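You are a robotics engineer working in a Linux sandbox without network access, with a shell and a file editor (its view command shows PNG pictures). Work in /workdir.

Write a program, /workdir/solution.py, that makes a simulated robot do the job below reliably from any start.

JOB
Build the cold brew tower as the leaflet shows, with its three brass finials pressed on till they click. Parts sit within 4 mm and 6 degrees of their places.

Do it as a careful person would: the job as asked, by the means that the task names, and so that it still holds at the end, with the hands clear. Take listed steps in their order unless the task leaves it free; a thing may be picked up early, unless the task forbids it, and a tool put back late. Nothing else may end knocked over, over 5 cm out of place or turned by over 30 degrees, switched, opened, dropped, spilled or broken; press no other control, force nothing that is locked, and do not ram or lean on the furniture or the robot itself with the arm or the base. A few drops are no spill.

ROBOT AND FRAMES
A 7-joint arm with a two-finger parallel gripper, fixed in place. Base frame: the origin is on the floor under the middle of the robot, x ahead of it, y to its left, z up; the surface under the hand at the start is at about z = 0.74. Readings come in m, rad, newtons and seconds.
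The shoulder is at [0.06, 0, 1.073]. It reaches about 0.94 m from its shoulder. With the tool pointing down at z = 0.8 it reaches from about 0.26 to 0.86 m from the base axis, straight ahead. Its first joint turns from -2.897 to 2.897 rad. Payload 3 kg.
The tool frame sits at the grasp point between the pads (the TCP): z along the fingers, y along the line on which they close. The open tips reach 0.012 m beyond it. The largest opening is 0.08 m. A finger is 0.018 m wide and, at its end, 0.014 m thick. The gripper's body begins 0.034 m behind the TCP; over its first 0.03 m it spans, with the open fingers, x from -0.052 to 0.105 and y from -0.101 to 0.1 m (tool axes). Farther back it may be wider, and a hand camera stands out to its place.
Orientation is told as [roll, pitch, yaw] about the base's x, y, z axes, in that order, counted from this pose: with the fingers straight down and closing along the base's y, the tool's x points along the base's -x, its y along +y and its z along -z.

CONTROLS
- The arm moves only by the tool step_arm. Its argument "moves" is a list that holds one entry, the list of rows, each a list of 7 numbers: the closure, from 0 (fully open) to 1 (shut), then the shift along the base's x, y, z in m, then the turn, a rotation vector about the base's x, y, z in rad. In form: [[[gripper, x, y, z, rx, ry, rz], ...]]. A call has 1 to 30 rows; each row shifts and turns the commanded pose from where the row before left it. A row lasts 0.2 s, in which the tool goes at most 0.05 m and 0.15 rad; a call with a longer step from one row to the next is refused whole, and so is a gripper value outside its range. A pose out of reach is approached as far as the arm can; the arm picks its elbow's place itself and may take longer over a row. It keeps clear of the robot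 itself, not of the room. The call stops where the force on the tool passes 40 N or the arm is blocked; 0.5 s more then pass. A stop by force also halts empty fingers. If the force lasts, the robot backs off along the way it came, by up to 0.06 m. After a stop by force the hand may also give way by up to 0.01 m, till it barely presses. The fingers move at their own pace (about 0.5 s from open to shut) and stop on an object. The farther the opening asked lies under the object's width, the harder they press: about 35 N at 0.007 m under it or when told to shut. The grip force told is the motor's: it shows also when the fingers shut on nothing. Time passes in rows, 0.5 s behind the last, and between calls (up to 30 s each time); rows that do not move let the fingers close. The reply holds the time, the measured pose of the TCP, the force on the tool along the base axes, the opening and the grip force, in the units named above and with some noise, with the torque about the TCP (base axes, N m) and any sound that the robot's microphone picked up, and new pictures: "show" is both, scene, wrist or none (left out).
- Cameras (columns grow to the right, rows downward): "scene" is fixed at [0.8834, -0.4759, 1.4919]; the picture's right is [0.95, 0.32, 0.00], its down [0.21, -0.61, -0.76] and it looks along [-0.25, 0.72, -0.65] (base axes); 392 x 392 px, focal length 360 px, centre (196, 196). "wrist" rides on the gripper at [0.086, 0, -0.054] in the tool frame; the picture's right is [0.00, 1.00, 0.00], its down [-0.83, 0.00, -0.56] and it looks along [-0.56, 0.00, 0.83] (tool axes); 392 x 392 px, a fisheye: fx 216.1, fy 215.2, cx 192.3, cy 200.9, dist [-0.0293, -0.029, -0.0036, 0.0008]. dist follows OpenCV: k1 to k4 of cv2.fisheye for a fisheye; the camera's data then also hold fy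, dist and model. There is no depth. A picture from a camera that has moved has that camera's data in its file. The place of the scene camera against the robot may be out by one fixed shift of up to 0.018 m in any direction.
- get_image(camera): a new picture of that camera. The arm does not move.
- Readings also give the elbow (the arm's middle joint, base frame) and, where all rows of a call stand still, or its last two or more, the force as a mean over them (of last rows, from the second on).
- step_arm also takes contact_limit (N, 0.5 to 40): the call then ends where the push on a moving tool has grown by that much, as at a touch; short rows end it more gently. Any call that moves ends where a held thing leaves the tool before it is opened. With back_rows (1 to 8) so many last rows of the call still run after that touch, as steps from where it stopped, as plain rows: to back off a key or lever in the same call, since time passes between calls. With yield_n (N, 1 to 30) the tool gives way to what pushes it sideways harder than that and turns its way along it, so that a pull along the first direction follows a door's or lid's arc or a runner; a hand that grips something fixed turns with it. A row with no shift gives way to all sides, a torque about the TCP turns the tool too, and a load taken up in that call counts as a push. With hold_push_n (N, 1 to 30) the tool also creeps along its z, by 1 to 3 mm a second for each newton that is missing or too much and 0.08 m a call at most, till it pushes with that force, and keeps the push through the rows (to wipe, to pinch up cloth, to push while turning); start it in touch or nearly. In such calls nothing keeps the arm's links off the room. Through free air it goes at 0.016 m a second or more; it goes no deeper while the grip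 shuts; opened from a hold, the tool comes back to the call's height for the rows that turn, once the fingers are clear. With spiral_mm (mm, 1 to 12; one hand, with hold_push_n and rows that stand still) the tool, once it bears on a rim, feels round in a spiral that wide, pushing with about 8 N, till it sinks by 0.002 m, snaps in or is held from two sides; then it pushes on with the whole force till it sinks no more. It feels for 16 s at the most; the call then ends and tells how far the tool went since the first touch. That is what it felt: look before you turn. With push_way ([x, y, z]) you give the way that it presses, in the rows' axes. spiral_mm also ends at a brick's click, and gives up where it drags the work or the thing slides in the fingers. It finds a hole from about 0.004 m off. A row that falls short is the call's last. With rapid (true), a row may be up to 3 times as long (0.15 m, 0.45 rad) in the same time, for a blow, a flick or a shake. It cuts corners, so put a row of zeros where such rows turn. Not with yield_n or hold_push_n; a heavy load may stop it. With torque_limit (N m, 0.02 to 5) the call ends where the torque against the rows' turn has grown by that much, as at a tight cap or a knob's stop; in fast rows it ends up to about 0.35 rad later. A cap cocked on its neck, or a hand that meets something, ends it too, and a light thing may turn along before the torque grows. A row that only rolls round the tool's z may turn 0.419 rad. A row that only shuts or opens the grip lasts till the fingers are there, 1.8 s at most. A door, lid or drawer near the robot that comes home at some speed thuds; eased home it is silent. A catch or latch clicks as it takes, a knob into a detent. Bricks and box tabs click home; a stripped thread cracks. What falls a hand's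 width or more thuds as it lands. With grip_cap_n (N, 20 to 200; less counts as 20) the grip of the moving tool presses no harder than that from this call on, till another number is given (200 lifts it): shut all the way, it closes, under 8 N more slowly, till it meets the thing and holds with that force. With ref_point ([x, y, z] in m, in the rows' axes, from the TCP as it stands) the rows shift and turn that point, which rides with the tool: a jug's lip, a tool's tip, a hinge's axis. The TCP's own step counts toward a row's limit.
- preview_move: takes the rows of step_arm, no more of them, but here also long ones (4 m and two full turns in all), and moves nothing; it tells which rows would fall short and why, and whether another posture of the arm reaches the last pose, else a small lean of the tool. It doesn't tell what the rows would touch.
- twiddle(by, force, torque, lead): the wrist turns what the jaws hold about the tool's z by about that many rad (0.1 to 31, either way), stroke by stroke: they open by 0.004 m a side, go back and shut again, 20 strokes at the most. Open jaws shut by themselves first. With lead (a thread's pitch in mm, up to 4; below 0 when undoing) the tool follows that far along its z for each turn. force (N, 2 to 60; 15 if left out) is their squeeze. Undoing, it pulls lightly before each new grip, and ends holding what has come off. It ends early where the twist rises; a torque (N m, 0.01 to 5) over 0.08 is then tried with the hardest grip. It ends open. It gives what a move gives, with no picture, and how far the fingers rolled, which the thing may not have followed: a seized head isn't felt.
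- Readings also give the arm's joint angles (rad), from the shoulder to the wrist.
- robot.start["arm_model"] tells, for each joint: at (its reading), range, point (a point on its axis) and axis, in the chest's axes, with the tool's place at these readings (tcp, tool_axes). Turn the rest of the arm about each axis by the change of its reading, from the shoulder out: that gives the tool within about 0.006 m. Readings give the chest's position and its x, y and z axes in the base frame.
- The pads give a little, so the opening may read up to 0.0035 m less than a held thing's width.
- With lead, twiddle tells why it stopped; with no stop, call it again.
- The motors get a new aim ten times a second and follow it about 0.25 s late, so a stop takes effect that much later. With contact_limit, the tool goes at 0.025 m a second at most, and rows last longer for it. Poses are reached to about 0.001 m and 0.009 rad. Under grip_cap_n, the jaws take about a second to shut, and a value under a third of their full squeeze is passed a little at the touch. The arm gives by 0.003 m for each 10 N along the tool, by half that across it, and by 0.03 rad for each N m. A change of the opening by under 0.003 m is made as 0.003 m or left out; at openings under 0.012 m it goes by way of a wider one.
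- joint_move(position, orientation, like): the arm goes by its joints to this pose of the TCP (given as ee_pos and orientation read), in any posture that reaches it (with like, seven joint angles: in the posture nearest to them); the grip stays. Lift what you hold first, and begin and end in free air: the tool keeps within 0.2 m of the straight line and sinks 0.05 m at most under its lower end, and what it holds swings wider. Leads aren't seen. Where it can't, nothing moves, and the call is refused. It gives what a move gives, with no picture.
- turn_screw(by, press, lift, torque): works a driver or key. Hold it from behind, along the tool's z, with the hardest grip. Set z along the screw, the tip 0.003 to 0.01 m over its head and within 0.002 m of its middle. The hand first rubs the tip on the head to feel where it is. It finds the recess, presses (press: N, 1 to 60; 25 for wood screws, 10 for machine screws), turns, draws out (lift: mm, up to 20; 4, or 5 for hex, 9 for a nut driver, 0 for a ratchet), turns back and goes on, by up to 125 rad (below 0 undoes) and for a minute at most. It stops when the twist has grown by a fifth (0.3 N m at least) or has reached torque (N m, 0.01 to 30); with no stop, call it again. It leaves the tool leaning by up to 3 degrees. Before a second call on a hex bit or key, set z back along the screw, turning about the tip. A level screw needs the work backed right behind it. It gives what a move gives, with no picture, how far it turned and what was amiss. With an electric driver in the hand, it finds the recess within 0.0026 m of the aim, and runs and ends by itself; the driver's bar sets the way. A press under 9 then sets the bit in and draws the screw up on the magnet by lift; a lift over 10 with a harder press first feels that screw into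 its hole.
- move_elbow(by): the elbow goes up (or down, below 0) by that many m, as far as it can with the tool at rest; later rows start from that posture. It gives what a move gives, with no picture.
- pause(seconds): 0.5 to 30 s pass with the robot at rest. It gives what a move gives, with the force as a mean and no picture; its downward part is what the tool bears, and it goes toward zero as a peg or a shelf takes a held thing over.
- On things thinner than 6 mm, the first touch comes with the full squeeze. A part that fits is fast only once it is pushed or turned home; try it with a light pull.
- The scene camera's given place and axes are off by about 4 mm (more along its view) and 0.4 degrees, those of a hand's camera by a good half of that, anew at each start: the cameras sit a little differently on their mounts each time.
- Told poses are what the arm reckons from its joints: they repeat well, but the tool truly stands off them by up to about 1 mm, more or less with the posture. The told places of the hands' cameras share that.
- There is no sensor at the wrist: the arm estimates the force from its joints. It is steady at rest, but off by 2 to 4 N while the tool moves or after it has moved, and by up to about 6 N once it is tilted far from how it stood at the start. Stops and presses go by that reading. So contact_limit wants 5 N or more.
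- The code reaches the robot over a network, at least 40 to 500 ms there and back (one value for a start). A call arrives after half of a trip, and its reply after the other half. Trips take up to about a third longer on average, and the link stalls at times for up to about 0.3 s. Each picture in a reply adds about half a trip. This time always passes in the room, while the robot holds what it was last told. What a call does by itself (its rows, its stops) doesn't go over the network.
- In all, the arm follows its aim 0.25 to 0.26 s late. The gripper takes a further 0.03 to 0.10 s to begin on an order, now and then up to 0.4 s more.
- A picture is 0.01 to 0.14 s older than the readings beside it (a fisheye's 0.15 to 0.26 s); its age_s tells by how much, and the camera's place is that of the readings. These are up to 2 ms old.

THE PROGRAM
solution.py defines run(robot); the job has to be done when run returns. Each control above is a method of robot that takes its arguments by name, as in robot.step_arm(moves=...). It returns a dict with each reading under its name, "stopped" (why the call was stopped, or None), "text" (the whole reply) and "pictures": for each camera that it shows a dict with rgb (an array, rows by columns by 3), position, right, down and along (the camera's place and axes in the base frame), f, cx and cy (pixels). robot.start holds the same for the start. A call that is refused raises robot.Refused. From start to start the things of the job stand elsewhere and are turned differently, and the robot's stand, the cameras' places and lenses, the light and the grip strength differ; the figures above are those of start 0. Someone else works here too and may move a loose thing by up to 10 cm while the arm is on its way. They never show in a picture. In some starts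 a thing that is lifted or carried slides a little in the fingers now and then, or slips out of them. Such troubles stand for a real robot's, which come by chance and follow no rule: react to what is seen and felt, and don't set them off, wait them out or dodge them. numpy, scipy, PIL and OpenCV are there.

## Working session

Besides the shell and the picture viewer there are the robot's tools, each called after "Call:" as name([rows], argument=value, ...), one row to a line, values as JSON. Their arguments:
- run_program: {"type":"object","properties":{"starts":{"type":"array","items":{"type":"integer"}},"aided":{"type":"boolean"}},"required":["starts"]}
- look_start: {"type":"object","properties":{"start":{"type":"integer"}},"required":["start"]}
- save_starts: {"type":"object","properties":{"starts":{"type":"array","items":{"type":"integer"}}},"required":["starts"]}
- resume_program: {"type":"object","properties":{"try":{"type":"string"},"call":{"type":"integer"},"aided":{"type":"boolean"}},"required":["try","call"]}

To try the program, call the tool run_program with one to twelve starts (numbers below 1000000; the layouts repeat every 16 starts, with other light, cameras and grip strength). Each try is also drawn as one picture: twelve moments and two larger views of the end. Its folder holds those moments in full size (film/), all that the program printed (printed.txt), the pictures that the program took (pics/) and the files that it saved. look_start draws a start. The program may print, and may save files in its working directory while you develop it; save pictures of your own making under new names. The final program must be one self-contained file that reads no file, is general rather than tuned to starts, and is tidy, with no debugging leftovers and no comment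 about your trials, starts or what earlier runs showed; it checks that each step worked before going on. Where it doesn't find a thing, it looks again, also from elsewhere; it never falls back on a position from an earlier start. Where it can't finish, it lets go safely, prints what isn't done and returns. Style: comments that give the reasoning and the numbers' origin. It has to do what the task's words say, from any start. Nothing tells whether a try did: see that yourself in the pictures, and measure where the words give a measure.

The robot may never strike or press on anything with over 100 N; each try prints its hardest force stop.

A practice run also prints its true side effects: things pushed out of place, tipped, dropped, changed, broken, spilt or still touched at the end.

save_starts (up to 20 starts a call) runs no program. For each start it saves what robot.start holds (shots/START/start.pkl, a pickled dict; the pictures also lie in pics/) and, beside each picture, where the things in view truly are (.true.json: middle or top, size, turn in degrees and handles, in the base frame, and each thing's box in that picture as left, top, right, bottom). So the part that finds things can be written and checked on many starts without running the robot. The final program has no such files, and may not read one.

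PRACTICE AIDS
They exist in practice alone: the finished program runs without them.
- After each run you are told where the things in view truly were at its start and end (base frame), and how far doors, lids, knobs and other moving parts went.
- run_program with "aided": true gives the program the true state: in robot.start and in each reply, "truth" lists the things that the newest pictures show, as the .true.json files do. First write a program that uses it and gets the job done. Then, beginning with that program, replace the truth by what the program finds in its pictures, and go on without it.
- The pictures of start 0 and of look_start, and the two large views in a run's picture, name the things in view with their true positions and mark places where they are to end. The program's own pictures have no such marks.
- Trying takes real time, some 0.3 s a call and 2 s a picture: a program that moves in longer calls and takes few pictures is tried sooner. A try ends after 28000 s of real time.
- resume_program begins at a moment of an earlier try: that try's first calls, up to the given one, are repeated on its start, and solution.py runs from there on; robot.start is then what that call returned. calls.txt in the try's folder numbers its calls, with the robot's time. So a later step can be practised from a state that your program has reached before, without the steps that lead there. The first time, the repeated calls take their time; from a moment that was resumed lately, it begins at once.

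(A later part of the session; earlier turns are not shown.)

```bash
cd /workdir && cp -r src dev/src_v9c_backup && cp dev/solution_v8b_final.py solution.py && md5sum solution.py && cat src/f_plan.py
```

```text
dbf90148036d2e139a3417109bb793cb  solution.py


# --------------------------------------------------------------------------
# The leaflet, and which part to take how.
# --------------------------------------------------------------------------

@dataclass
class Step:
    """One part to be set down.  Its gates are the heights of its foot over the
    seat at which it has to be lined up before it goes lower."""
    name: str
    kind: str
    hosts: tuple           # names of the parts that it sits on
    spot: tuple            # where its foot goes, in a host's frame
    gates: tuple
    caged: bool = False    # the hand has to reach down between the walnut posts
    guide: str = None      # a part to aim by where the host itself shows badly
    threads: str = None    # a rod that goes through its hole at the first gate
    place: Part = None     # the seat, if that is not on the tower

    def seat(self, tower):
        """The part as it is to rest; a shelf takes its turn from its three posts."""
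        if self.place:
            return self.place
        points = np.array([tower[name].point(self.spot) for name in self.hosts])
        middle, yaw = points.mean(0), tower["base"].yaw
        if len(points) == 3:
            yaw += np.mean(wrap(np.arctan2(*(points - middle)[:, 1::-1].T) - yaw, THIRDS[1]))
        return Part(self.kind, middle, turn(yaw), built=True)


def setting_down(place):
    """The step that sets a part on the table, or back into the rack."""
    return Step(f"{place.kind}, set aside", place.kind, (), (), (0.02 * place.racked,), place=place)


def leaflet_steps():
    """The leaflet's pictures 2 to 13.  Heights follow from the parts' sizes; the
    first gate of a caged part is where the hand's body passes the pins."""
    walnut, beech = (tuple(f"{wood} post {n}" for n in (1, 2, 3)) for wood in ("walnut", "beech"))
    return [*(Step(name, "walnut post", ("base",), (*way[:2] * PITCH, 0.010), (0.016,))
              for name, way in zip(walnut, heading(THIRDS))),
            Step("coaster", "coaster", ("base",), (0, 0, 0.022), (0.097, 0.004), caged=True),
            Step("carafe", "carafe", ("coaster",), (0, 0, 0.012), (0.057, 0.004), caged=True),
            Step("white lid", "white lid", ("carafe",), (0, 0, 0.066), (0.018, 0.006), caged=True),
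            Step("lower shelf", "shelf", walnut, (0, 0, 0.136), (0.026,)),
            Step("grounds glass", "grounds glass", ("lower shelf",), (0, 0, -0.008), (0.020,)),
            Step("filter", "filter", ("grounds glass",), (0, 0, 0.005), (0.051, 0.017)),
            Step("red lid", "red lid", ("grounds glass",), (0, 0, 0.050), (0.035, 0.006), threads="filter"),
            *(Step(name, "beech post", (under,), (0, 0, 0.148), (0.014,), guide="lower shelf")
              for name, under in zip(beech, walnut)),
            Step("upper shelf", "shelf", beech, (0, 0, 0.100), (0.022,)),
            *(Step(f"finial {n}", "finial", (under,), (0, 0, 0.112), (0.010,), guide="upper shelf")
              for n, under in enumerate(beech, 1)),
            Step("water glass", "water glass", ("upper shelf",), (0, 0, -0.008), (0.020,)),
            Step("needle", "needle", ("water glass",), (0, 0, 0.005), (0.070, 0.015)),
            Step("blue lid", "blue lid", ("water glass",), (0, 0, 0.069), (0.041, 0.006), threads="needle")]


PITCHES = np.radians([0, 10, -10, 18, -18, 26, -26, 34, -34, 42, -42, 50, -50])
# Over a lying part, and round a lying glass; with more, hand or finger meets the table.
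SLANTS = np.radians([0, 15, -15, 30, -30, 40, -40, 48, 56, 64])
ROLLS = (0.0, 0.2, -0.2, 0.38, -0.38)
STEEP = np.radians(22)    # with more tilt than this the camera sees the seat badly
HOVER = 0.012             # a part is looked at this far over each gate
SHOVE_RISE = 0.08         # before and after a shove the fingertips stand over the tallest loose part
# These have a broad, flat foot and room for a tilted hand beside them.  If one
# falls over, it is stood on the table and taken anew, which is more exact.
STANDING_UP = ("beech post", "filter", "carafe", "grounds glass", "water glass")
TIPPY = ("walnut post", "needle")    # too slim a foot to be stood on the table


def loose(kind, parts):
    return [part for part in parts if part.kind == kind and not part.built]


def without(parts, *some):
    return [part for part in parts if part not in some]


def is_at(part, seat, within):
    """Whether a loose part stands at its seat on the tower."""
    return seat.built and np.linalg.norm(part.at - seat.at) < within and not part.lying


def lift_for(part):
    """From the grip up to where the fingertips are over the part, and a part from
    the rack is out of its hole even if it has slid."""
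    return part.shape.width + 0.02 if part.lying else part.shape.overlap + 0.012 + 0.022 * part.racked


def grips_for(part, step):
    """All grips by which the part could be brought to the step's seat."""
    if part.lying and part.kind in STANDING_UP and not step.place:
        return []
    if part.lying:
        rolls = ROLLS if part.shape.clear else (0.0,)
        lowers = np.arange(0, part.shape.tips - 0.0015, 0.025 + 0.02 * part.shape.clear)
        return [Grip(part.kind, slant + lean, lower=lower, roll=roll)
                for roll, lower, slant, lean in product(rolls, lowers, SLANTS, (-part.lean, part.lean))]
    if step.caged:
        return [Grip(part.kind, 0.0, behind=0.003)]
    return [Grip(part.kind, pitch, arm) for pitch in PITCHES for arm in ((0, np.pi) if part.kind == "shelf" else (0,))]


class Planner:
    """Chooses parts, grips and spots.  Merits and costs count in metres of
    clearance, up to AMPLE, so a cost of 0.004 gives away a third of that."""

    def __init__(self, room, steps):
        self.room, self.steps = room, steps

    def best_pose(self, grip, part, cylinders, rise, near=0.0):
        """The tool's pose on the part with the most room, and its merit."""
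        balls, best = hand_balls(grip.opening), (-np.inf, None)
        # On the tower and beside a lying part, the fingertips are meant to come
        # close over what the part rests on, so the room is judged from higher up.
        spare = 0.008 * part.built + 0.003 * part.lying
        for pose in sorted(grip.poses(part), key=lambda pose: abs(pose.twist - near)):
            cost = 0.0004 * abs(pose.twist - near)
            if AMPLE - cost <= best[0]:
                break
            room = self.room.shaft(pose.moved(spare * UP), rise, balls, cylinders)
            if room >= TIGHT and min(room, AMPLE) - cost > best[0]:
                best = min(room, AMPLE) - cost, pose
        return best

    def seat_pose(self, grip, step, seat, cylinders, near=0.0):
        if step.caged:
            # The hand fits only with its camera in a gap and its back to a post,
            # turned by 0.03 in favour of its thicker end.
            poses = [grip.pose(seat, yaw) for yaw in seat.yaw + THIRDS + 0.03]
            return AMPLE, min((pose for pose in poses if pose.possible()), key=lambda pose: abs(pose.twist - 0.3))
        return self.best_pose(replace(grip, roll=0.0), seat, cylinders, step.gates[0] + HOVER, near)

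    def plan(self, candidates, parts, step, seat, margin=0.0):
        """The best part, grip and pose to take one of the candidates with, such
        that the same grip also serves at the seat.  None if there is none."""
        best = (-np.inf, None)
        for part in candidates:
            cylinders = cylinders_of(without(parts, part)) + [0, 0, margin, 0, margin]
            for grip in grips_for(part, step):
                # Upright grips hold best, and a shelf is best held under the camera.  A near
                # part goes first, and so does a post out of the rack, before it is knocked about.
                cost = (0.008 * abs(abs(grip.pitch) - seat.lean) + 0.015 * abs(grip.roll) + 0.001 * grip.arm
                        + 0.05 * grip.lower + (0.03 if part.racked else 0.008 * apart(part.at, seat.at)))
                if AMPLE - cost <= best[0]:
                    continue
                if is_at(part, seat, 0.01):
                    merit, pose = self.seat_pose(grip, step, replace(seat, at=part.at), cylinders)
                else:
                    merit, pose = self.best_pose(grip, part, cylinders, lift_for(part))
                if merit - cost > best[0]:
                    merit = min(merit, self.seat_pose(grip, step, seat, cylinders)[0])
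                if merit - cost > best[0]:
                    best = merit - cost, (part, grip, pose)
        return best[1]

    def lifting(self, part, parts):
        """The grips that can at least lift the part from among the others."""
        cylinders = cylinders_of(without(parts, part))
        return (grip for grip in grips_for(part, setting_down(part))
                if self.best_pose(grip, part, cylinders, lift_for(part))[1])

    def foreseen(self, tower):
        """The tower as it will stand in the end."""
        tower = dict(tower)
        for step in self.steps:
            if step.name not in tower:
                tower[step.name] = step.seat(tower)
        return tower

    def ease(self, point, cylinders):
        """How easy it is to get at a point: tall things and a long reach hinder."""
        x, y, r, _, top = cylinders.T
        gaps = np.hypot(point[0] - x, point[1] - y) - r - 0.5 * (top - TABLE)
        border = min(self.room.from_edge(point[None])[0], self.room.from_leaflet(point[None])[0])
        return min(gaps.min(), border - 0.08, 0.06) - max(abs(polar(point)[0] - 0.55) - 0.15, 0)

    def shifts(self, part, cylinders):
        """Ways and lengths by which the part can slide to an easier place, best first."""
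        own = part.cylinders()
        at_its_height = (cylinders[:, 3] < own[:, 4].max()) & (cylinders[:, 4] > part.lowest + 0.002)
        x, y, r, _, _ = cylinders[at_its_height].T[:, :, None]

        def gap(shift):
            return (np.hypot(own[:, 0] + shift[0] - x, own[:, 1] + shift[1] - y) - own[:, 2] - r).min(initial=0.004)

        gains = [(self.ease(part.middle + length * way, cylinders) - self.ease(part.middle, cylinders), way, length)
                 for way in heading(np.arange(24) * np.pi / 12) for length in (0.03, 0.06, 0.1)
                 if all(gap(along * way) > gap(0 * way) - 0.002 for along in np.arange(0.01, length + 0.01, 0.01))]
        return [shift for gain, *shift in sorted(gains, key=lambda gain: -gain[0]) if gain > 0.004]

    def shoving(self, part, parts):
        """For a part that no grip can take: the poses from which and to which the
        shut fingertips push it to an easier place.  If its middle is out of their
        reach, they push with their edge, or swing a lying rod round by one end.
        None if there are no such poses."""
        others, own = cylinders_of(without(parts, part)), part.cylinders()
        beside = others[(others[:, 3] < part.lowest + 0.01) & (others[:, 4] > part.lowest + 0.003)]
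        for side, (way, length) in product((0, 1, -1), self.shifts(part, others)):
            across = cross(way, UP)
            crosswise = part.lying and abs(way @ part.axes[:, 2]) < 0.5    # else the fingers would slide along it
            touch = part.middle + side * max(0.35 * part.shape.height * crosswise, 0.007) * across
            along, aside = ((own[:, :2] - touch[:2]) @ np.c_[way[:2], across[:2]]).T
            rear = (own[:, 2] - along)[np.abs(aside) < own[:, 2] + 0.009].max() + 0.009    # half a fingertip
            if distance_to(touch + (span(0.006, 0.006)[:, None] - rear) * way, beside).min(initial=1) < 0.012:
                continue
            for pitch, twist in product((0, -0.35, 0.5, 0.8, 1.05), sorted(np.arange(-4, 9) * np.pi / 8, key=abs)):
                pose = facing(np.r_[touch[:2], part.lowest + 0.003 + tips_under_pads(pitch)] - rear * way, twist, pitch)
                pose = pose.moved(-0.003 * pose.axes[:, 2])
                # Fingers that hang far over the part would jam it against the table.
                if pitch * heading(pose.yaw) @ way <= 0.55 and (stroke := self.stroke(pose, way, length, own, others)):
                    return stroke
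        return None

    def stroke(self, touch, way, length, own, others):
        """The ends of a push that meets the part (own) at the pose touch; None if the
        hand cannot come down behind it, or would brush the others."""
        balls, end = hand_balls(0.0), touch.moved(length * way)
        if self.room.shaft(end, SHOVE_RISE, balls, others) < 0.002:
            return None
        for back in np.arange(0.006, 0.05, 0.006):
            start = touch.moved(-back * way)
            if self.room.shaft(start, SHOVE_RISE, balls, own) > 0.003:
                clear = all(self.room.shaft(start.moved(along * way), SHOVE_RISE * (along == 0), balls, others) > 0.002
                            for along in np.arange(0, back + length, 0.01))
                return (start, end) if clear else None
        return None

    def free_spots(self, part, cylinders, size):
        """The roomiest spots within easy reach, near ones first, 4 cm apart."""
        cells = self.room.cells[::10, ::10].reshape(-1, 3)
        border = np.minimum(self.room.from_edge(cells) - 0.02, self.room.from_leaflet(cells))
        room = np.minimum(distance_to(cells, cylinders), border) - size
        reach = np.hypot(*(cells - SHOULDER)[:, :2].T)
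        merit = np.minimum(room, 0.07) - 0.03 * np.hypot(*(cells - part.at)[:, :2].T)
        usable, spots = np.flatnonzero((room > 0.015) & (reach > 0.38) & (reach < 0.74)), []
        for cell in cells[usable[np.argsort(-merit[usable])]]:
            if len(spots) < 25 and all(apart(cell, spot) > 0.039 for spot in spots):
                spots.append(cell)
        return spots

    def parking(self, part, parts, tower):
        """The step that moves the part to a spot where it is easy to take when the
        tower stands; a lying part that cannot be stood up is laid down there.
        None if it cannot be moved."""
        now = cylinders_of(without(parts, part))
        later = np.vstack([now, cylinders_of(self.foreseen(tower).values())])
        grips = {replace(grip, roll=0.0) for grip in self.lifting(part, parts)}
        fallen = cylinders_of(other for other in without(parts, part) if other.lying)
        kept_free = np.vstack([later, fallen + [0, 0, 0.1, 0, 0]])    # these will need room for a tilted hand
        stands = part.kind in STANDING_UP or not (part.lying or part.kind in TIPPY)
        leans = [0.0] * stands + list(part.shape.lies[:1]) * bool(part.lying or not stands)
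        for lean in leans if grips else ():
            size = part.shape.height / 2 if lean else part.shape.radius
            turns = np.arange(4) * (np.pi / 2 if lean else np.pi / 6) if lean or part.kind == "shelf" else (0.0,)
            for cell in self.free_spots(part, kept_free, size):
                for spot in (resting(part.kind, cell, polar(cell)[1] + np.pi + angle, lean) for angle in turns):
                    easy = Grip(part.kind, 0.82 - lean if lean else 0.0)
                    if (self.best_pose(easy, spot, later, 0.06)[0] > 0.008
                            and any(self.best_pose(grip, spot, now, 0.04)[0] > 0.005 for grip in grips)):
                        return setting_down(spot)
        return None

    def clearing(self, parts, tower, parked):
        """A loose part that should be moved now, with the step for that: one that
        could not be taken at its turn, because it has fallen over, is too far for
        an upright grip, behind the tower or hemmed in; or else what hems it in."""
        seats, then = self.foreseen(tower), list(parts)
        for step in (step for step in self.steps if step.name not in tower):
            candidates, seat = loose(step.kind, then), seats[step.name]
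            movable = [part for part in then if not (part.built or part.kind == "rack" or part in parked)]
            plan = self.plan(candidates, then, step, seat, margin=0.002)
            if plan is None:
                suspects = chain((part for part in candidates if not part.racked),
                                 self.blockers(candidates, movable, then, parts, step, seat))
            else:
                suspects = [plan[0]] if abs(plan[1].pitch) > STEEP and not (plan[0].lying or plan[0].racked) else []
            for part in suspects:
                if part in movable and (parking := self.parking(part, parts, tower)):
                    return part, parking
            then = without(then, *(plan or candidates)[:1]) + [seat]
        return None

    def blockers(self, candidates, movable, then, now, step, seat):
        """The fewest neighbours that have to go so that a candidate can be taken at
        its turn, or at least be lifted, then or now, or pushed.  The rack is emptied last."""
        for part in candidates:
            near = sorted(without(movable, part), key=lambda other: apart(other.middle, part.middle))[:7]
            for frees in (lambda gone: self.plan([part], without(then, *gone), step, seat),
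                          lambda gone: any(self.lifting(part, without(then, *gone))),
                          lambda gone: any(self.lifting(part, without(now, *gone))),
                          lambda gone: not part.racked and self.shoving(part, without(now, *gone))):
                if frees(near):
                    for other in sorted(near[::-1], key=lambda other: not other.racked):
                        if frees(without(near, other)):
                            near.remove(other)
                    yield from near
                    return
```

```bash
cd /workdir && cat src/h_job.py
```

```text
# --------------------------------------------------------------------------
# Taking parts and seating them.
# --------------------------------------------------------------------------

# Where to try again after landing on a rim: most seats leave 0.5 to 1 mm of play.
# A long part has more likely swung between the pads, which moves its foot along x.
PECKS = [r * heading(sixth * np.pi / 3) for r in (0.0009, 0.0018) for sixth in (0, 3, 1, 4, 2, 5)]
SWINGS = [np.array([x, 0, 0]) for x in (0.003, -0.003, 0.0055, -0.0055, 0.008, -0.008)]
CHAMFERED = ("walnut post", "beech post", "shelf", "finial", "needle")    # these find their way under a push


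def slide_of(part):
    """How much lower a held part may hang: it can slide till it leaves the
    fingers, and a flat one can swing between them."""
    return max(part.shape.overlap, 0.025)


class Builder(Bench):
    """Works through the leaflet."""

    def __init__(self, robot):
        super().__init__(robot)
        self.steps = leaflet_steps()
        self.planner = None
        self.grip = None          # how the held part was taken,
        self.first_seen = None    # how it looked in the hand then,
        self.last_seen = None     # and how since
        self.clicks_before = 0    # clicks heard before the latest part went to its seat
        self.undone = []          # what went wrong for good

    # ---- taking ----

    def approach(self, part, grip, pose, rise):
        """Measure the part from above and bring the open jaws over it.  There it gets
        a second look, as it may have been moved meanwhile.  Returns the pose for
        the grip, or None if things do not stand as they did for the plan."""
        self.arm.closure, yaw = 1 - grip.opening / FULL_OPENING, part.yaw
        slender = part.shape.height > 0.1 and not part.lying    # its sides are seen best from the slant
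        outlook = self.outlook(pose, part.point([0, 0, grip.hold]), pose.tcp[2] + rise, overhead=not slender)
        view = self.look(outlook or pose.moved(rise * UP))
        if not (self.is_there(part, view, 0.005, adopt=True) and self.neighbours_there(part, view)):
            return None
        pose = grip.pose(part, pose.yaw + wrap(part.yaw - yaw))
        view = self.look(pose.moved(rise * UP))
        return pose if self.is_there(part, view, 0.003) and self.neighbours_there(part, view) else None

    def take(self, candidates, step):
        """Grip one of the candidates in a way that suits the step, and lift it."""
        for _ in range(5):
            seat = step.seat(self.tower)
            plan = self.planner.plan(candidates, self.parts, step, seat)
            if plan is None:
                self.changed = True
                raise Trouble(f"no room for a grip on the {step.kind}")
            part, grip, pose = plan
            DEV.note("plan", part.kind, "r %.2f twist %.2f pitch %.2f lower %.2f" % (polar(part.at)[0], pose.twist, grip.pitch, grip.lower))  #dev
            rise = lift_for(part) + step.gates[0] * is_at(part, seat, 0.03)
            if pose := self.approach(part, grip, pose, rise):
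                break
        else:
            raise Trouble(f"the {step.kind} was never where it was looked for")
        above = pose.moved(rise * UP)
        if np.linalg.norm(self.arm.tcp - above.tcp) > 0.002:
            self.travel(above)
        self.way_out = above.tcp[2]
        # The force reading may jump by itself, so only a second stop is believed.
        why = self.feel(pose) and self.feel(pose)
        if why is None:
            self.servo(np.zeros(3), pose.tcp, 0.001)
        if why or np.linalg.norm(self.arm.tcp - pose.tcp) > 0.002:
            raise Trouble(f"the fingers did not get down round the {part.kind}")
        self.arm.jaws(0.0, show="wrist")
        DEV.note("gripped", part.kind, self.arm.opening, self.arm.reply["finger_force"])  #dev
        if abs(self.arm.opening - part.shape.width + 0.0008) > 0.0025:    # the pads give by 0.8 mm
            opening = self.arm.opening
            self.arm.jaws(grip.opening)
            self.doubt(part)
            raise Trouble(f"the jaws closed to {opening:.4f} on the {part.kind}")
        self.parts.remove(part)
        self.grip, self.haunts = grip, [part, replace(seat, built=False)]
        self.held = in_tool(part, self.arm.tcp, self.arm.axes)
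        self.first_seen, _ = self.in_hand(self.view(), self.held, (0.001, 0.001, 0.0007, 0, 0.005, 0))
        self.held, self.first_seen = centred(self.held), centred(self.first_seen)
        self.last_seen = self.first_seen
        self.go([above], step=0.006)

    def in_hand(self, view, held, spread, search=()):
        """The held part as a picture shows it, in tool axes, and by how many of its
        outline points more than chance (one in five) lie on edges.  Slides and
        swings run up the picture, so only edges across that way count, unless
        the part was taken lying and its distance is in doubt as well."""
        tcp, axes, level = self.arm.tcp, self.arm.axes, turn(self.arm.pose.yaw)
        found, _ = measure([view], in_room(held, tcp, axes), self.parts, spread, search, level, tcp)
        if spread[2] == 0.0007: DEV.fit("ref", view, in_room(held, tcp, axes), found, _, self.parts, level)  #dev
        points, normals = visible_outline(view, found, self.parts)
        if not len(points):
            return held, 0.0
        uv = view.project(found.point(points))
        offset, _ = view.edge_near(uv, normals, 2)
        edge = uv + offset[:, None] * normals
        on_edge = view.evidence(edge, normals) * np.exp(-offset ** 2 / 2)
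        # Rings that are seen edge-on must not all claim the same edge.
        crowd = np.exp(-((edge[:, None] - edge) ** 2).sum(-1) / 2).sum(1)
        score = (on_edge - 0.2) / crowd @ np.maximum(normals[:, 1] ** 2, self.haunts[0].lying)
        if held.kind in ("finial", "needle"):
            # These show few such edges.  But brass is warm or dark, so where the top
            # should be and the picture is pale, the part is not.
            top = view.project(found.point((found.shape.height - np.arange(0.002, 0.015, SPACING))[:, None] * UP))
            warm, _, light = tints(sample(view.rgb, top)).T
            score -= (ramp(warm, 0.3, 0.15) * ramp(light, 3.9, 4.3)) @ view.shows(top)
        return in_tool(found, tcp, axes), score

    def check_hand(self, view):
        """Follow the part if it has slid or swung between the pads.  A swing runs
        along the line of sight, where a fit wanders easily, so each freedom has to
        earn some outline points.  The sideways place is always taken as seen:
        then the camera's own error cancels against the seat's."""
        slides, swings = (2, np.arange(-slide_of(self.held), 0.006, 0.0007)), (4, span(0.3, 0.02))
        fits, ways = [], [(0, self.first_seen, (0.0003, 0.001, 0.0003, 0, 0.002, 0), ()),
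                          (0, self.last_seen, (0.0003, 0.001, 0.0003, 0, 0.002, 0), ()),
                          (3, self.first_seen, (0.0003, 0.001, 0.01, 0, 0.002, 0), [slides]),
                          (8, self.first_seen, (0.001, 0.001, 0.01, 0, 0.1, 0), [slides, swings])]
        if self.haunts[0].lying:    # it may have slid across its length as it was lifted
            ways.append((12, self.first_seen, (0.01, 0.001, 0.01, 0, 0.1, 0),
                         [(0, span(0.012, 0.0015)), (2, span(0.015, 0.001)), swings]))
        for cost, start, spread, search in ways:
            found, points = self.in_hand(view, start, spread, search)
            if not search:
                found = replace(start, at=np.array([start.at[0], found.at[1], start.at[2]]))
            fits.append((points - cost, found))
        points, found = max(fits, key=lambda fit: fit[0])
        DEV.hand("hand", self, view, fits, found)  #dev
        if points > 0:
            self.held = replace(found, at=self.held.at + found.at - self.last_seen.at,
                                axes=found.axes @ self.last_seen.axes.T @ self.held.axes)
            self.last_seen = found

    # ---- seating ----

    def servo(self, point, goal, within=0.00035):
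        """Bring a point of the tool over the goal, by the readings.  The joints
        stick through steps under 1 mm, so a small step backs off first."""
        for _ in range(6):
            miss = (goal - self.arm.tcp - self.arm.axes @ point) * [1, 1, 0]
            size = np.linalg.norm(miss)
            DEV.trace(size)  #dev
            if size < within:
                break
            pose = self.arm.pose
            if size > 0.0012:
                self.go([pose.moved(miss)])
            else:
                self.go([pose.moved(-0.0015 * miss / size)] * 2 + [pose.moved(0.6 * miss)])

    def pose_for(self, step, yaw, height):
        """The tool's pose that holds the part as it is to rest, so high over its seat."""
        seat, axis = step.seat(self.tower), FINGERS_DOWN @ self.held.axes[:, 2]
        pose = Pose(np.zeros(3), yaw, lean_toward(seat, yaw) - np.arctan2(axis[0], axis[2]))
        if step.caged:    # between the posts the hand can neither tilt nor shift
            if abs(pose.pitch) > 0.09 or abs(self.held.at[0] - self.grip.behind) > 0.003:
                raise Trouble(f"the {step.kind} hangs askew in the fingers")
            pose.pitch = 0.0
        if step.kind == "shelf":
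            pose.yaw += wrap(seat.yaw - in_room(self.held, pose.tcp, pose.axes).yaw, THIRDS[1])
        return pose.moved(seat.at + height * UP - pose.axes @ self.held.at)

    def over_seat(self, step):
        return self.held_part().at[2] - step.seat(self.tower).at[2]

    def check_seat(self, step, view):
        """Measure what the part is to sit on.  False if the tower has been moved."""
        seen = []
        for name in (step.guide,) if step.guide else step.hosts:
            host = self.tower[name]
            others = self.besides(host)
            if in_sight(view, host, others) > 0.1:
                spread = (0.002, 0.002, 0.0007, 0, 0, 0.02 * (host.kind in PERIODS))
                search = [(0, span(0.003, 0.001)), (1, span(0.003, 0.001))]
                found, support = measure([view], host, others, spread, search)
                DEV.fit("hover", view, host, found, support, others, turn(self.arm.pose.yaw))  #dev
                seen.append(support)
                if support >= SEEN:
                    carry_along(self.tower.values() if step.guide else [host], replace(host), found)
        return max(seen, default=1) > SEEN / 2

    def rod_top(self, step, view):
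        """Where the rod ends that the lid has to be threaded on; it may lean."""
        rod = self.tower[step.threads]
        found, support = measure([view], rod, self.besides(rod), (0.0005, 0.0005, 0.0007, 0.03, 0.03, 0),
                                 [(3, span(0.05, 0.01)), (4, span(0.05, 0.01))])
        DEV.fit("rod", view, rod, found, support, self.besides(rod), turn(self.arm.pose.yaw))  #dev
        return (found if support >= SEEN else rod).point([0, 0, rod.shape.height])

    def push(self, force):
        self.attempt([], rest=8, hold_push_n=force, push_way=[0, 0, -1])

    def descend(self, step, gate, end):
        """Down from over the gate until something is touched; slowly through the
        gate itself, so that a landing on a rim stays light."""
        lined_up, height = self.arm.pose, self.over_seat(step)
        heights = [*np.arange(height - 0.0012, max(gate - 0.004, end), -0.0012), end]
        return self.attempt([lined_up.moved((z - height) * UP) for z in heights], step=0.002 if end < 0 else 0.005,
                            contact_limit=TOUCH)

    def pass_gate(self, step, yaw, number):
        """From over one gate, down to over the next one or onto the seat."""
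        gate, last = step.gates[number], number + 1 == len(step.gates)
        # Depths are felt to about 0.6 mm; a finial rests 1.5 mm high, on its catch.
        seated = np.clip(0.6 * gate, 0.0024, 0.003) + 0.0015 * (step.kind == "finial")
        for tries, peck in enumerate([np.zeros(3)] * 2 + SWINGS * (self.held.shape.tips > 0.055) + PECKS):
            if step.place and tries == 2:    # it is down, and hangs lower in the fingers than was seen
                seated = gate - 0.004 if gate else slide_of(self.held)
            view = self.look()
            self.check_hand(view)
            if not self.check_seat(step, view):
                self.missing.append((self.tower["base"], []))
                raise Trouble(f"the place for the {step.kind} is not as it was")
            # The last move aims 6 mm too deep, so that it ends on the seat by touch,
            # and deeper by any slide, in case that was seen wrongly.
            end = (-0.006 - np.linalg.norm(self.last_seen.at - self.first_seen.at) if last
                   else min(step.gates[number + 1] + HOVER, gate - 0.004))
            goal = self.rod_top(step, view) if step.threads and number == 0 else step.seat(self.tower).at
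            shift = (goal - step.seat(self.tower).at) * [1, 1, 0] + peck @ turn(yaw).T
            why = self.attempt([self.pose_for(step, yaw, gate + 0.003).moved(shift)], step=0.003, contact_limit=TOUCH)
            if why is None:
                if gate:
                    self.servo(self.held.at, step.seat(self.tower).at + shift, 0.00035 if last else 0.0007)
                DEV.note("miss", (self.held_part().at - step.seat(self.tower).at - shift) * 1e3)  #dev
                why = self.descend(step, gate, end)
            DEV.note("down", (why or "")[:18], (self.held_part().at - step.seat(self.tower).at) * 1e3, self.arm.reply["ft_force"])  #dev
            if why is None and not last:
                return
            if last and seated < self.over_seat(step) < gate + (0.002 if step.kind in CHAMFERED else -0.003):
                self.push(10)
                DEV.note("  !! pushed", (self.held_part().at - step.seat(self.tower).at) * 1e3, self.arm.reply["ft_force"])  #dev
            self.check_hand(self.look())
            if last and self.over_seat(step) < seated and (why or self.over_seat(step) > end + 0.002):
                return
            DEV.note("  !! peck", step.name, self.over_seat(step) * 1e3)  #dev
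            self.rise(self.pose_for(step, yaw, gate + HOVER))
        raise Trouble(f"the {step.kind} does not come to rest in its place")

    def carry(self, goal):
        """Take the held part to a pose, low and over the bare table as far as may be."""
        start, balls, cylinders = self.arm.pose, self.balls(), cylinders_of(self.parts)
        low = max(start.tcp[2], passing_height(start, balls), passing_height(goal, balls))
        if self.haunts[0].racked and apart(start.tcp, goal.tcp) > 0.11:
            # A post leaves the rack on the robot's side, through a gap in the other row.
            rack = loose("rack", self.parts)[0]
            across = rack.axes[:, 1] * np.sign(rack.axes[:, 1] @ (SHOULDER - rack.at))
            way = (0.085 - (self.held_part().at - rack.at) @ across) * across
            if all(self.room.clearance(start.at_height(low).moved(share * way), balls, cylinders) > TIGHT
                   for share in np.linspace(0, 1, 12)):
                self.follow([start.at_height(low)] * 2 + [start := start.at_height(low).moved(way)], step=0.02)
        if pose := self.room.stopover(start.at_height(low), goal, self.held, balls, cylinders):
            self.travel(pose)
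        self.travel(goal)

    def put(self, step):
        """Set the held part on its seat, let go and look at it."""
        _, pose = self.planner.seat_pose(self.grip, step, step.seat(self.tower), cylinders_of(self.parts),
                                         self.arm.pose.twist if step.place else 0.0)
        if pose is None:
            raise Trouble(f"no room for the hand at the {step.kind}'s place")
        # The part may have slid down on the way, so the last stretch is guarded.
        hover, slide = self.pose_for(step, pose.yaw, step.gates[0] + HOVER), slide_of(self.held)
        DEV.drop(self, step)  #dev
        self.carry(hover.moved(slide * UP).within_reach())
        self.way_out = hover.tcp[2] + slide
        self.feel(hover)
        for number in range(len(step.gates)):
            self.pass_gate(step, pose.yaw, number)
        seat, foot = step.seat(self.tower), self.held_part().at
        # No hole has 2.5 mm of play: a part that went in farther aside hung askew in the fingers.
        askew = step.gates[-1] and apart(foot, seat.at) > 0.0025
        part = replace(seat, at=seat.at if askew else np.r_[foot[:2], seat.at[2]])
        clear = self.arm.pose.moved(max(lift_for(part) + 0.013, step.caged * (step.gates[0] + HOVER)) * UP)
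        self.held, self.way_out = None, clear.tcp[2]
        self.parts.append(part)
        self.arm.jaws(self.grip.opening)
        self.rise(clear)
        self.way_out = None
        self.check_placed(part, self.look())
        return part

    def press_home(self, finial, clicks):
        """Press on the dome with the shut fingertips until there is one more than so
        many clicks; in a grip it would slide first.  True if that was heard."""
        over = Pose(finial.at + (finial.shape.height + TIPS + 0.003) * UP, self.arm.pose.yaw)
        self.arm.closure = 1.0
        self.travel(over.moved(0.01 * UP), rest=2)
        self.way_out = over.tcp[2] + 0.02
        self.go([over], step=0.005, contact_limit=TOUCH)
        self.servo(np.zeros(3), over.tcp, 0.001)
        for force in (15, 22, 30, 30):    # no harder than needed; push fits take up to 30 N
            if self.arm.clicks == clicks:
                self.push(force)
                DEV.note("pressed", force, (self.arm.tcp - over.tcp) * 1e3, self.arm.reply["ft_force"], self.arm.clicks)  #dev
        self.rise(over.at_height(self.way_out))
        return self.arm.clicks > clicks

    def check_placed(self, part, view):
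        """The part must stand as it was let go; if not, it counts as loose again."""
        others, level, spin = self.besides(part), turn(self.arm.pose.yaw), 0.02 * (part.kind == "shelf")
        seated, support = measure([view], part, others, (0.001, 0.001, 0.0007, 0.002, 0.002, spin),
                                  [(0, span(0.002, 0.001)), (1, span(0.002, 0.001))], level)
        DEV.fit("placed", view, part, seated, support, others, level)  #dev
        free, better = measure([view], part, others, (0.001, 0.001, 0.004, 0.08, 0.08, spin),
                               [(2, span(0.004, 0.001) + 0.003), (3, span(0.12, 0.03)), (4, span(0.12, 0.03))], level)
        DEV.fit("free", view, part, free, better, others, level)  #dev
        if better > support + 0.15 and (free.at[2] > part.at[2] + 0.002 or abs(free.lean - part.lean) > 0.05):
            part.at, part.axes, part.built = free.at, free.axes, False
            raise Trouble(f"the {part.kind} does not sit flat")
        if support < SEEN / 2:
            self.parts.remove(part)
            self.missing.append((replace(part, built=False, racked=False), [replace(part, built=False)]))
            raise Trouble(f"the {part.kind} is not where it was let go")
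        part.at, part.axes = np.r_[seated.at[:2], part.at[2]], turn(seated.yaw, part.lean)

    # ---- the whole job ----

    def put_back(self):
        if self.held:
            self.put(setting_down(self.haunts[0]))

    def shove(self, part, start, end):
        """Push a part along the table.  It may turn or roll on, so it is sought anew."""
        DEV.note("  !! shove", part.kind, part.middle, start.tcp, end.tcp, start.twist, start.pitch)  #dev
        self.arm.closure = 1.0
        self.travel(start.moved(SHOVE_RISE * UP), rest=2)
        self.way_out = start.tcp[2] + SHOVE_RISE
        self.go([start], step=0.005, contact_limit=TOUCH)
        self.attempt([end], step=0.005, contact_limit=TOUCH + 2)    # the part's own drag is under 2 N
        part.at = part.at + 0.8 * (self.arm.tcp - start.tcp) * [1, 1, 0]
        self.find_again(part)

    def make_room(self, step):
        """Move the loose parts that could not be taken at their turn; what cannot
        even be lifted is pushed, once its turn has come.  If that fails too, it may
        not lie where it seems to."""
        for _ in LOOSE_KINDS if self.changed else ():
            candidates = loose(step.kind, self.parts)
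            if clearing := self.planner.clearing(self.parts, self.tower, self.parked):
                part, parking = clearing
                DEV.note("=== park", part.kind, parking.place.middle, parking.place.lean)  #dev
                self.take([part], parking)
                part = self.put(parking)
                self.parked += [] if part.lying else [part]
            elif self.planner.plan(candidates, self.parts, step, step.seat(self.tower)):
                break
            elif shoves := [(part, *poses) for part in candidates
                            if not part.racked and (poses := self.planner.shoving(part, self.parts))]:
                self.shove(*shoves[0])
            else:
                for part in candidates:
                    if part.lying:
                        self.doubt(part)
                break
        self.changed = False

    def do(self, step):
        """One step of the leaflet, from whatever state an earlier trouble has left."""
        self.put_back()
        while self.missing:
            self.find_again(*self.missing[0])
            self.missing.pop(0)
        self.refuted = []
        if step.name not in self.tower:
            self.make_room(step)
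            self.take(loose(step.kind, self.parts), step)
            self.clicks_before = self.arm.clicks
            self.tower[step.name] = self.put(step)
        if step.kind == "finial" and not self.press_home(self.tower[step.name], self.clicks_before):
            self.undone.append(f"{step.name} did not click")

    def insist(self, name, action, *arguments):
        """Begin an action again after each trouble, eight times at the most."""
        for _ in range(8):
            try:
                return action(*arguments)
            except FAULTS as trouble:
                print(f"{name}: {trouble}")
                if not isinstance(trouble, Trouble): DEV.note("  !! FAULT", __import__("traceback").format_exc())  #dev
            if self.arm.crashes:
                raise Trouble("a glass has broken")
        raise Trouble(f"gave up on the {name}")

    def build(self):
        """The base is the leaflet's first step and is built on where it stands."""
        if not DEV.restore(self):  #dev
          self.insist("survey", self.survey); self.insist("calibration", self.refine_mount)  #dev
        #final self.insist("survey", self.survey)
        #final self.insist("calibration", self.refine_mount)
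        self.planner = Planner(self.room, self.steps)
        for step in self.steps:
            if step.name in self.tower: continue  #dev
            if DEV.checkpoint(self, step.name): return  #dev
            self.insist(step.name, self.do, step)

    def let_go(self):
        """Free the hand: put the part back, or else lower it until it touches."""
        try:
            self.put_back()
        except FAULTS:
            if self.held:
                self.feel(self.arm.pose.moved((TABLE - self.held_part().lowest - 0.005) * UP))
                self.held, self.way_out = None, self.arm.tcp[2] + 0.08
                self.arm.jaws(self.grip.opening)

    def stand_back(self):
        """Withdraw the hand, with a last look at the whole tower."""
        tower = as_one(list(self.tower.values()))
        pose = facing(tower.at - 0.12 * heading(polar(tower.at)[1]), 0.0)
        view = self.look(self.outlook(pose, tower.middle, tower.at[2] + tower.shape.height + 0.06))
        if self.locate(tower, view, without(self.parts, *self.tower.values()))[1] < SEEN:
            self.undone.append("the tower does not look as it was built")


def centred(held):
    """Once a part is free, the jaws centre it and square it to the pads."""
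    axis = held.axes[:, 2] * [1, 0, 1]
    squared = Rotation.from_rotvec(np.cross(held.axes[:, 2], axis)).as_matrix() @ held.axes
    return replace(held, at=held.at * [1, 0, 1], axes=squared)


def run(robot):
    """Build; however that ends, free the hand and withdraw it; then tell what is left."""
    robot = DEV.wrap(robot)  #dev
    builder = Builder(robot)
    for phase in (builder.build, builder.let_go, builder.stand_back):
        try:
            phase()
        except (*FAULTS, robot.Refused) as trouble:
            builder.undone.append(str(trouble))
        except Exception:  #dev
            DEV.save(builder); raise  #dev
        if builder.room is None:
            break
    left = [step.name for step in builder.steps if step.name not in builder.tower]
    if left:
        builder.undone.append("still to be placed: " + ", ".join(left))
    print("Not done: " + "; ".join(builder.undone) if builder.undone else "The tower is built.")
    DEV.save(builder)  #dev
```

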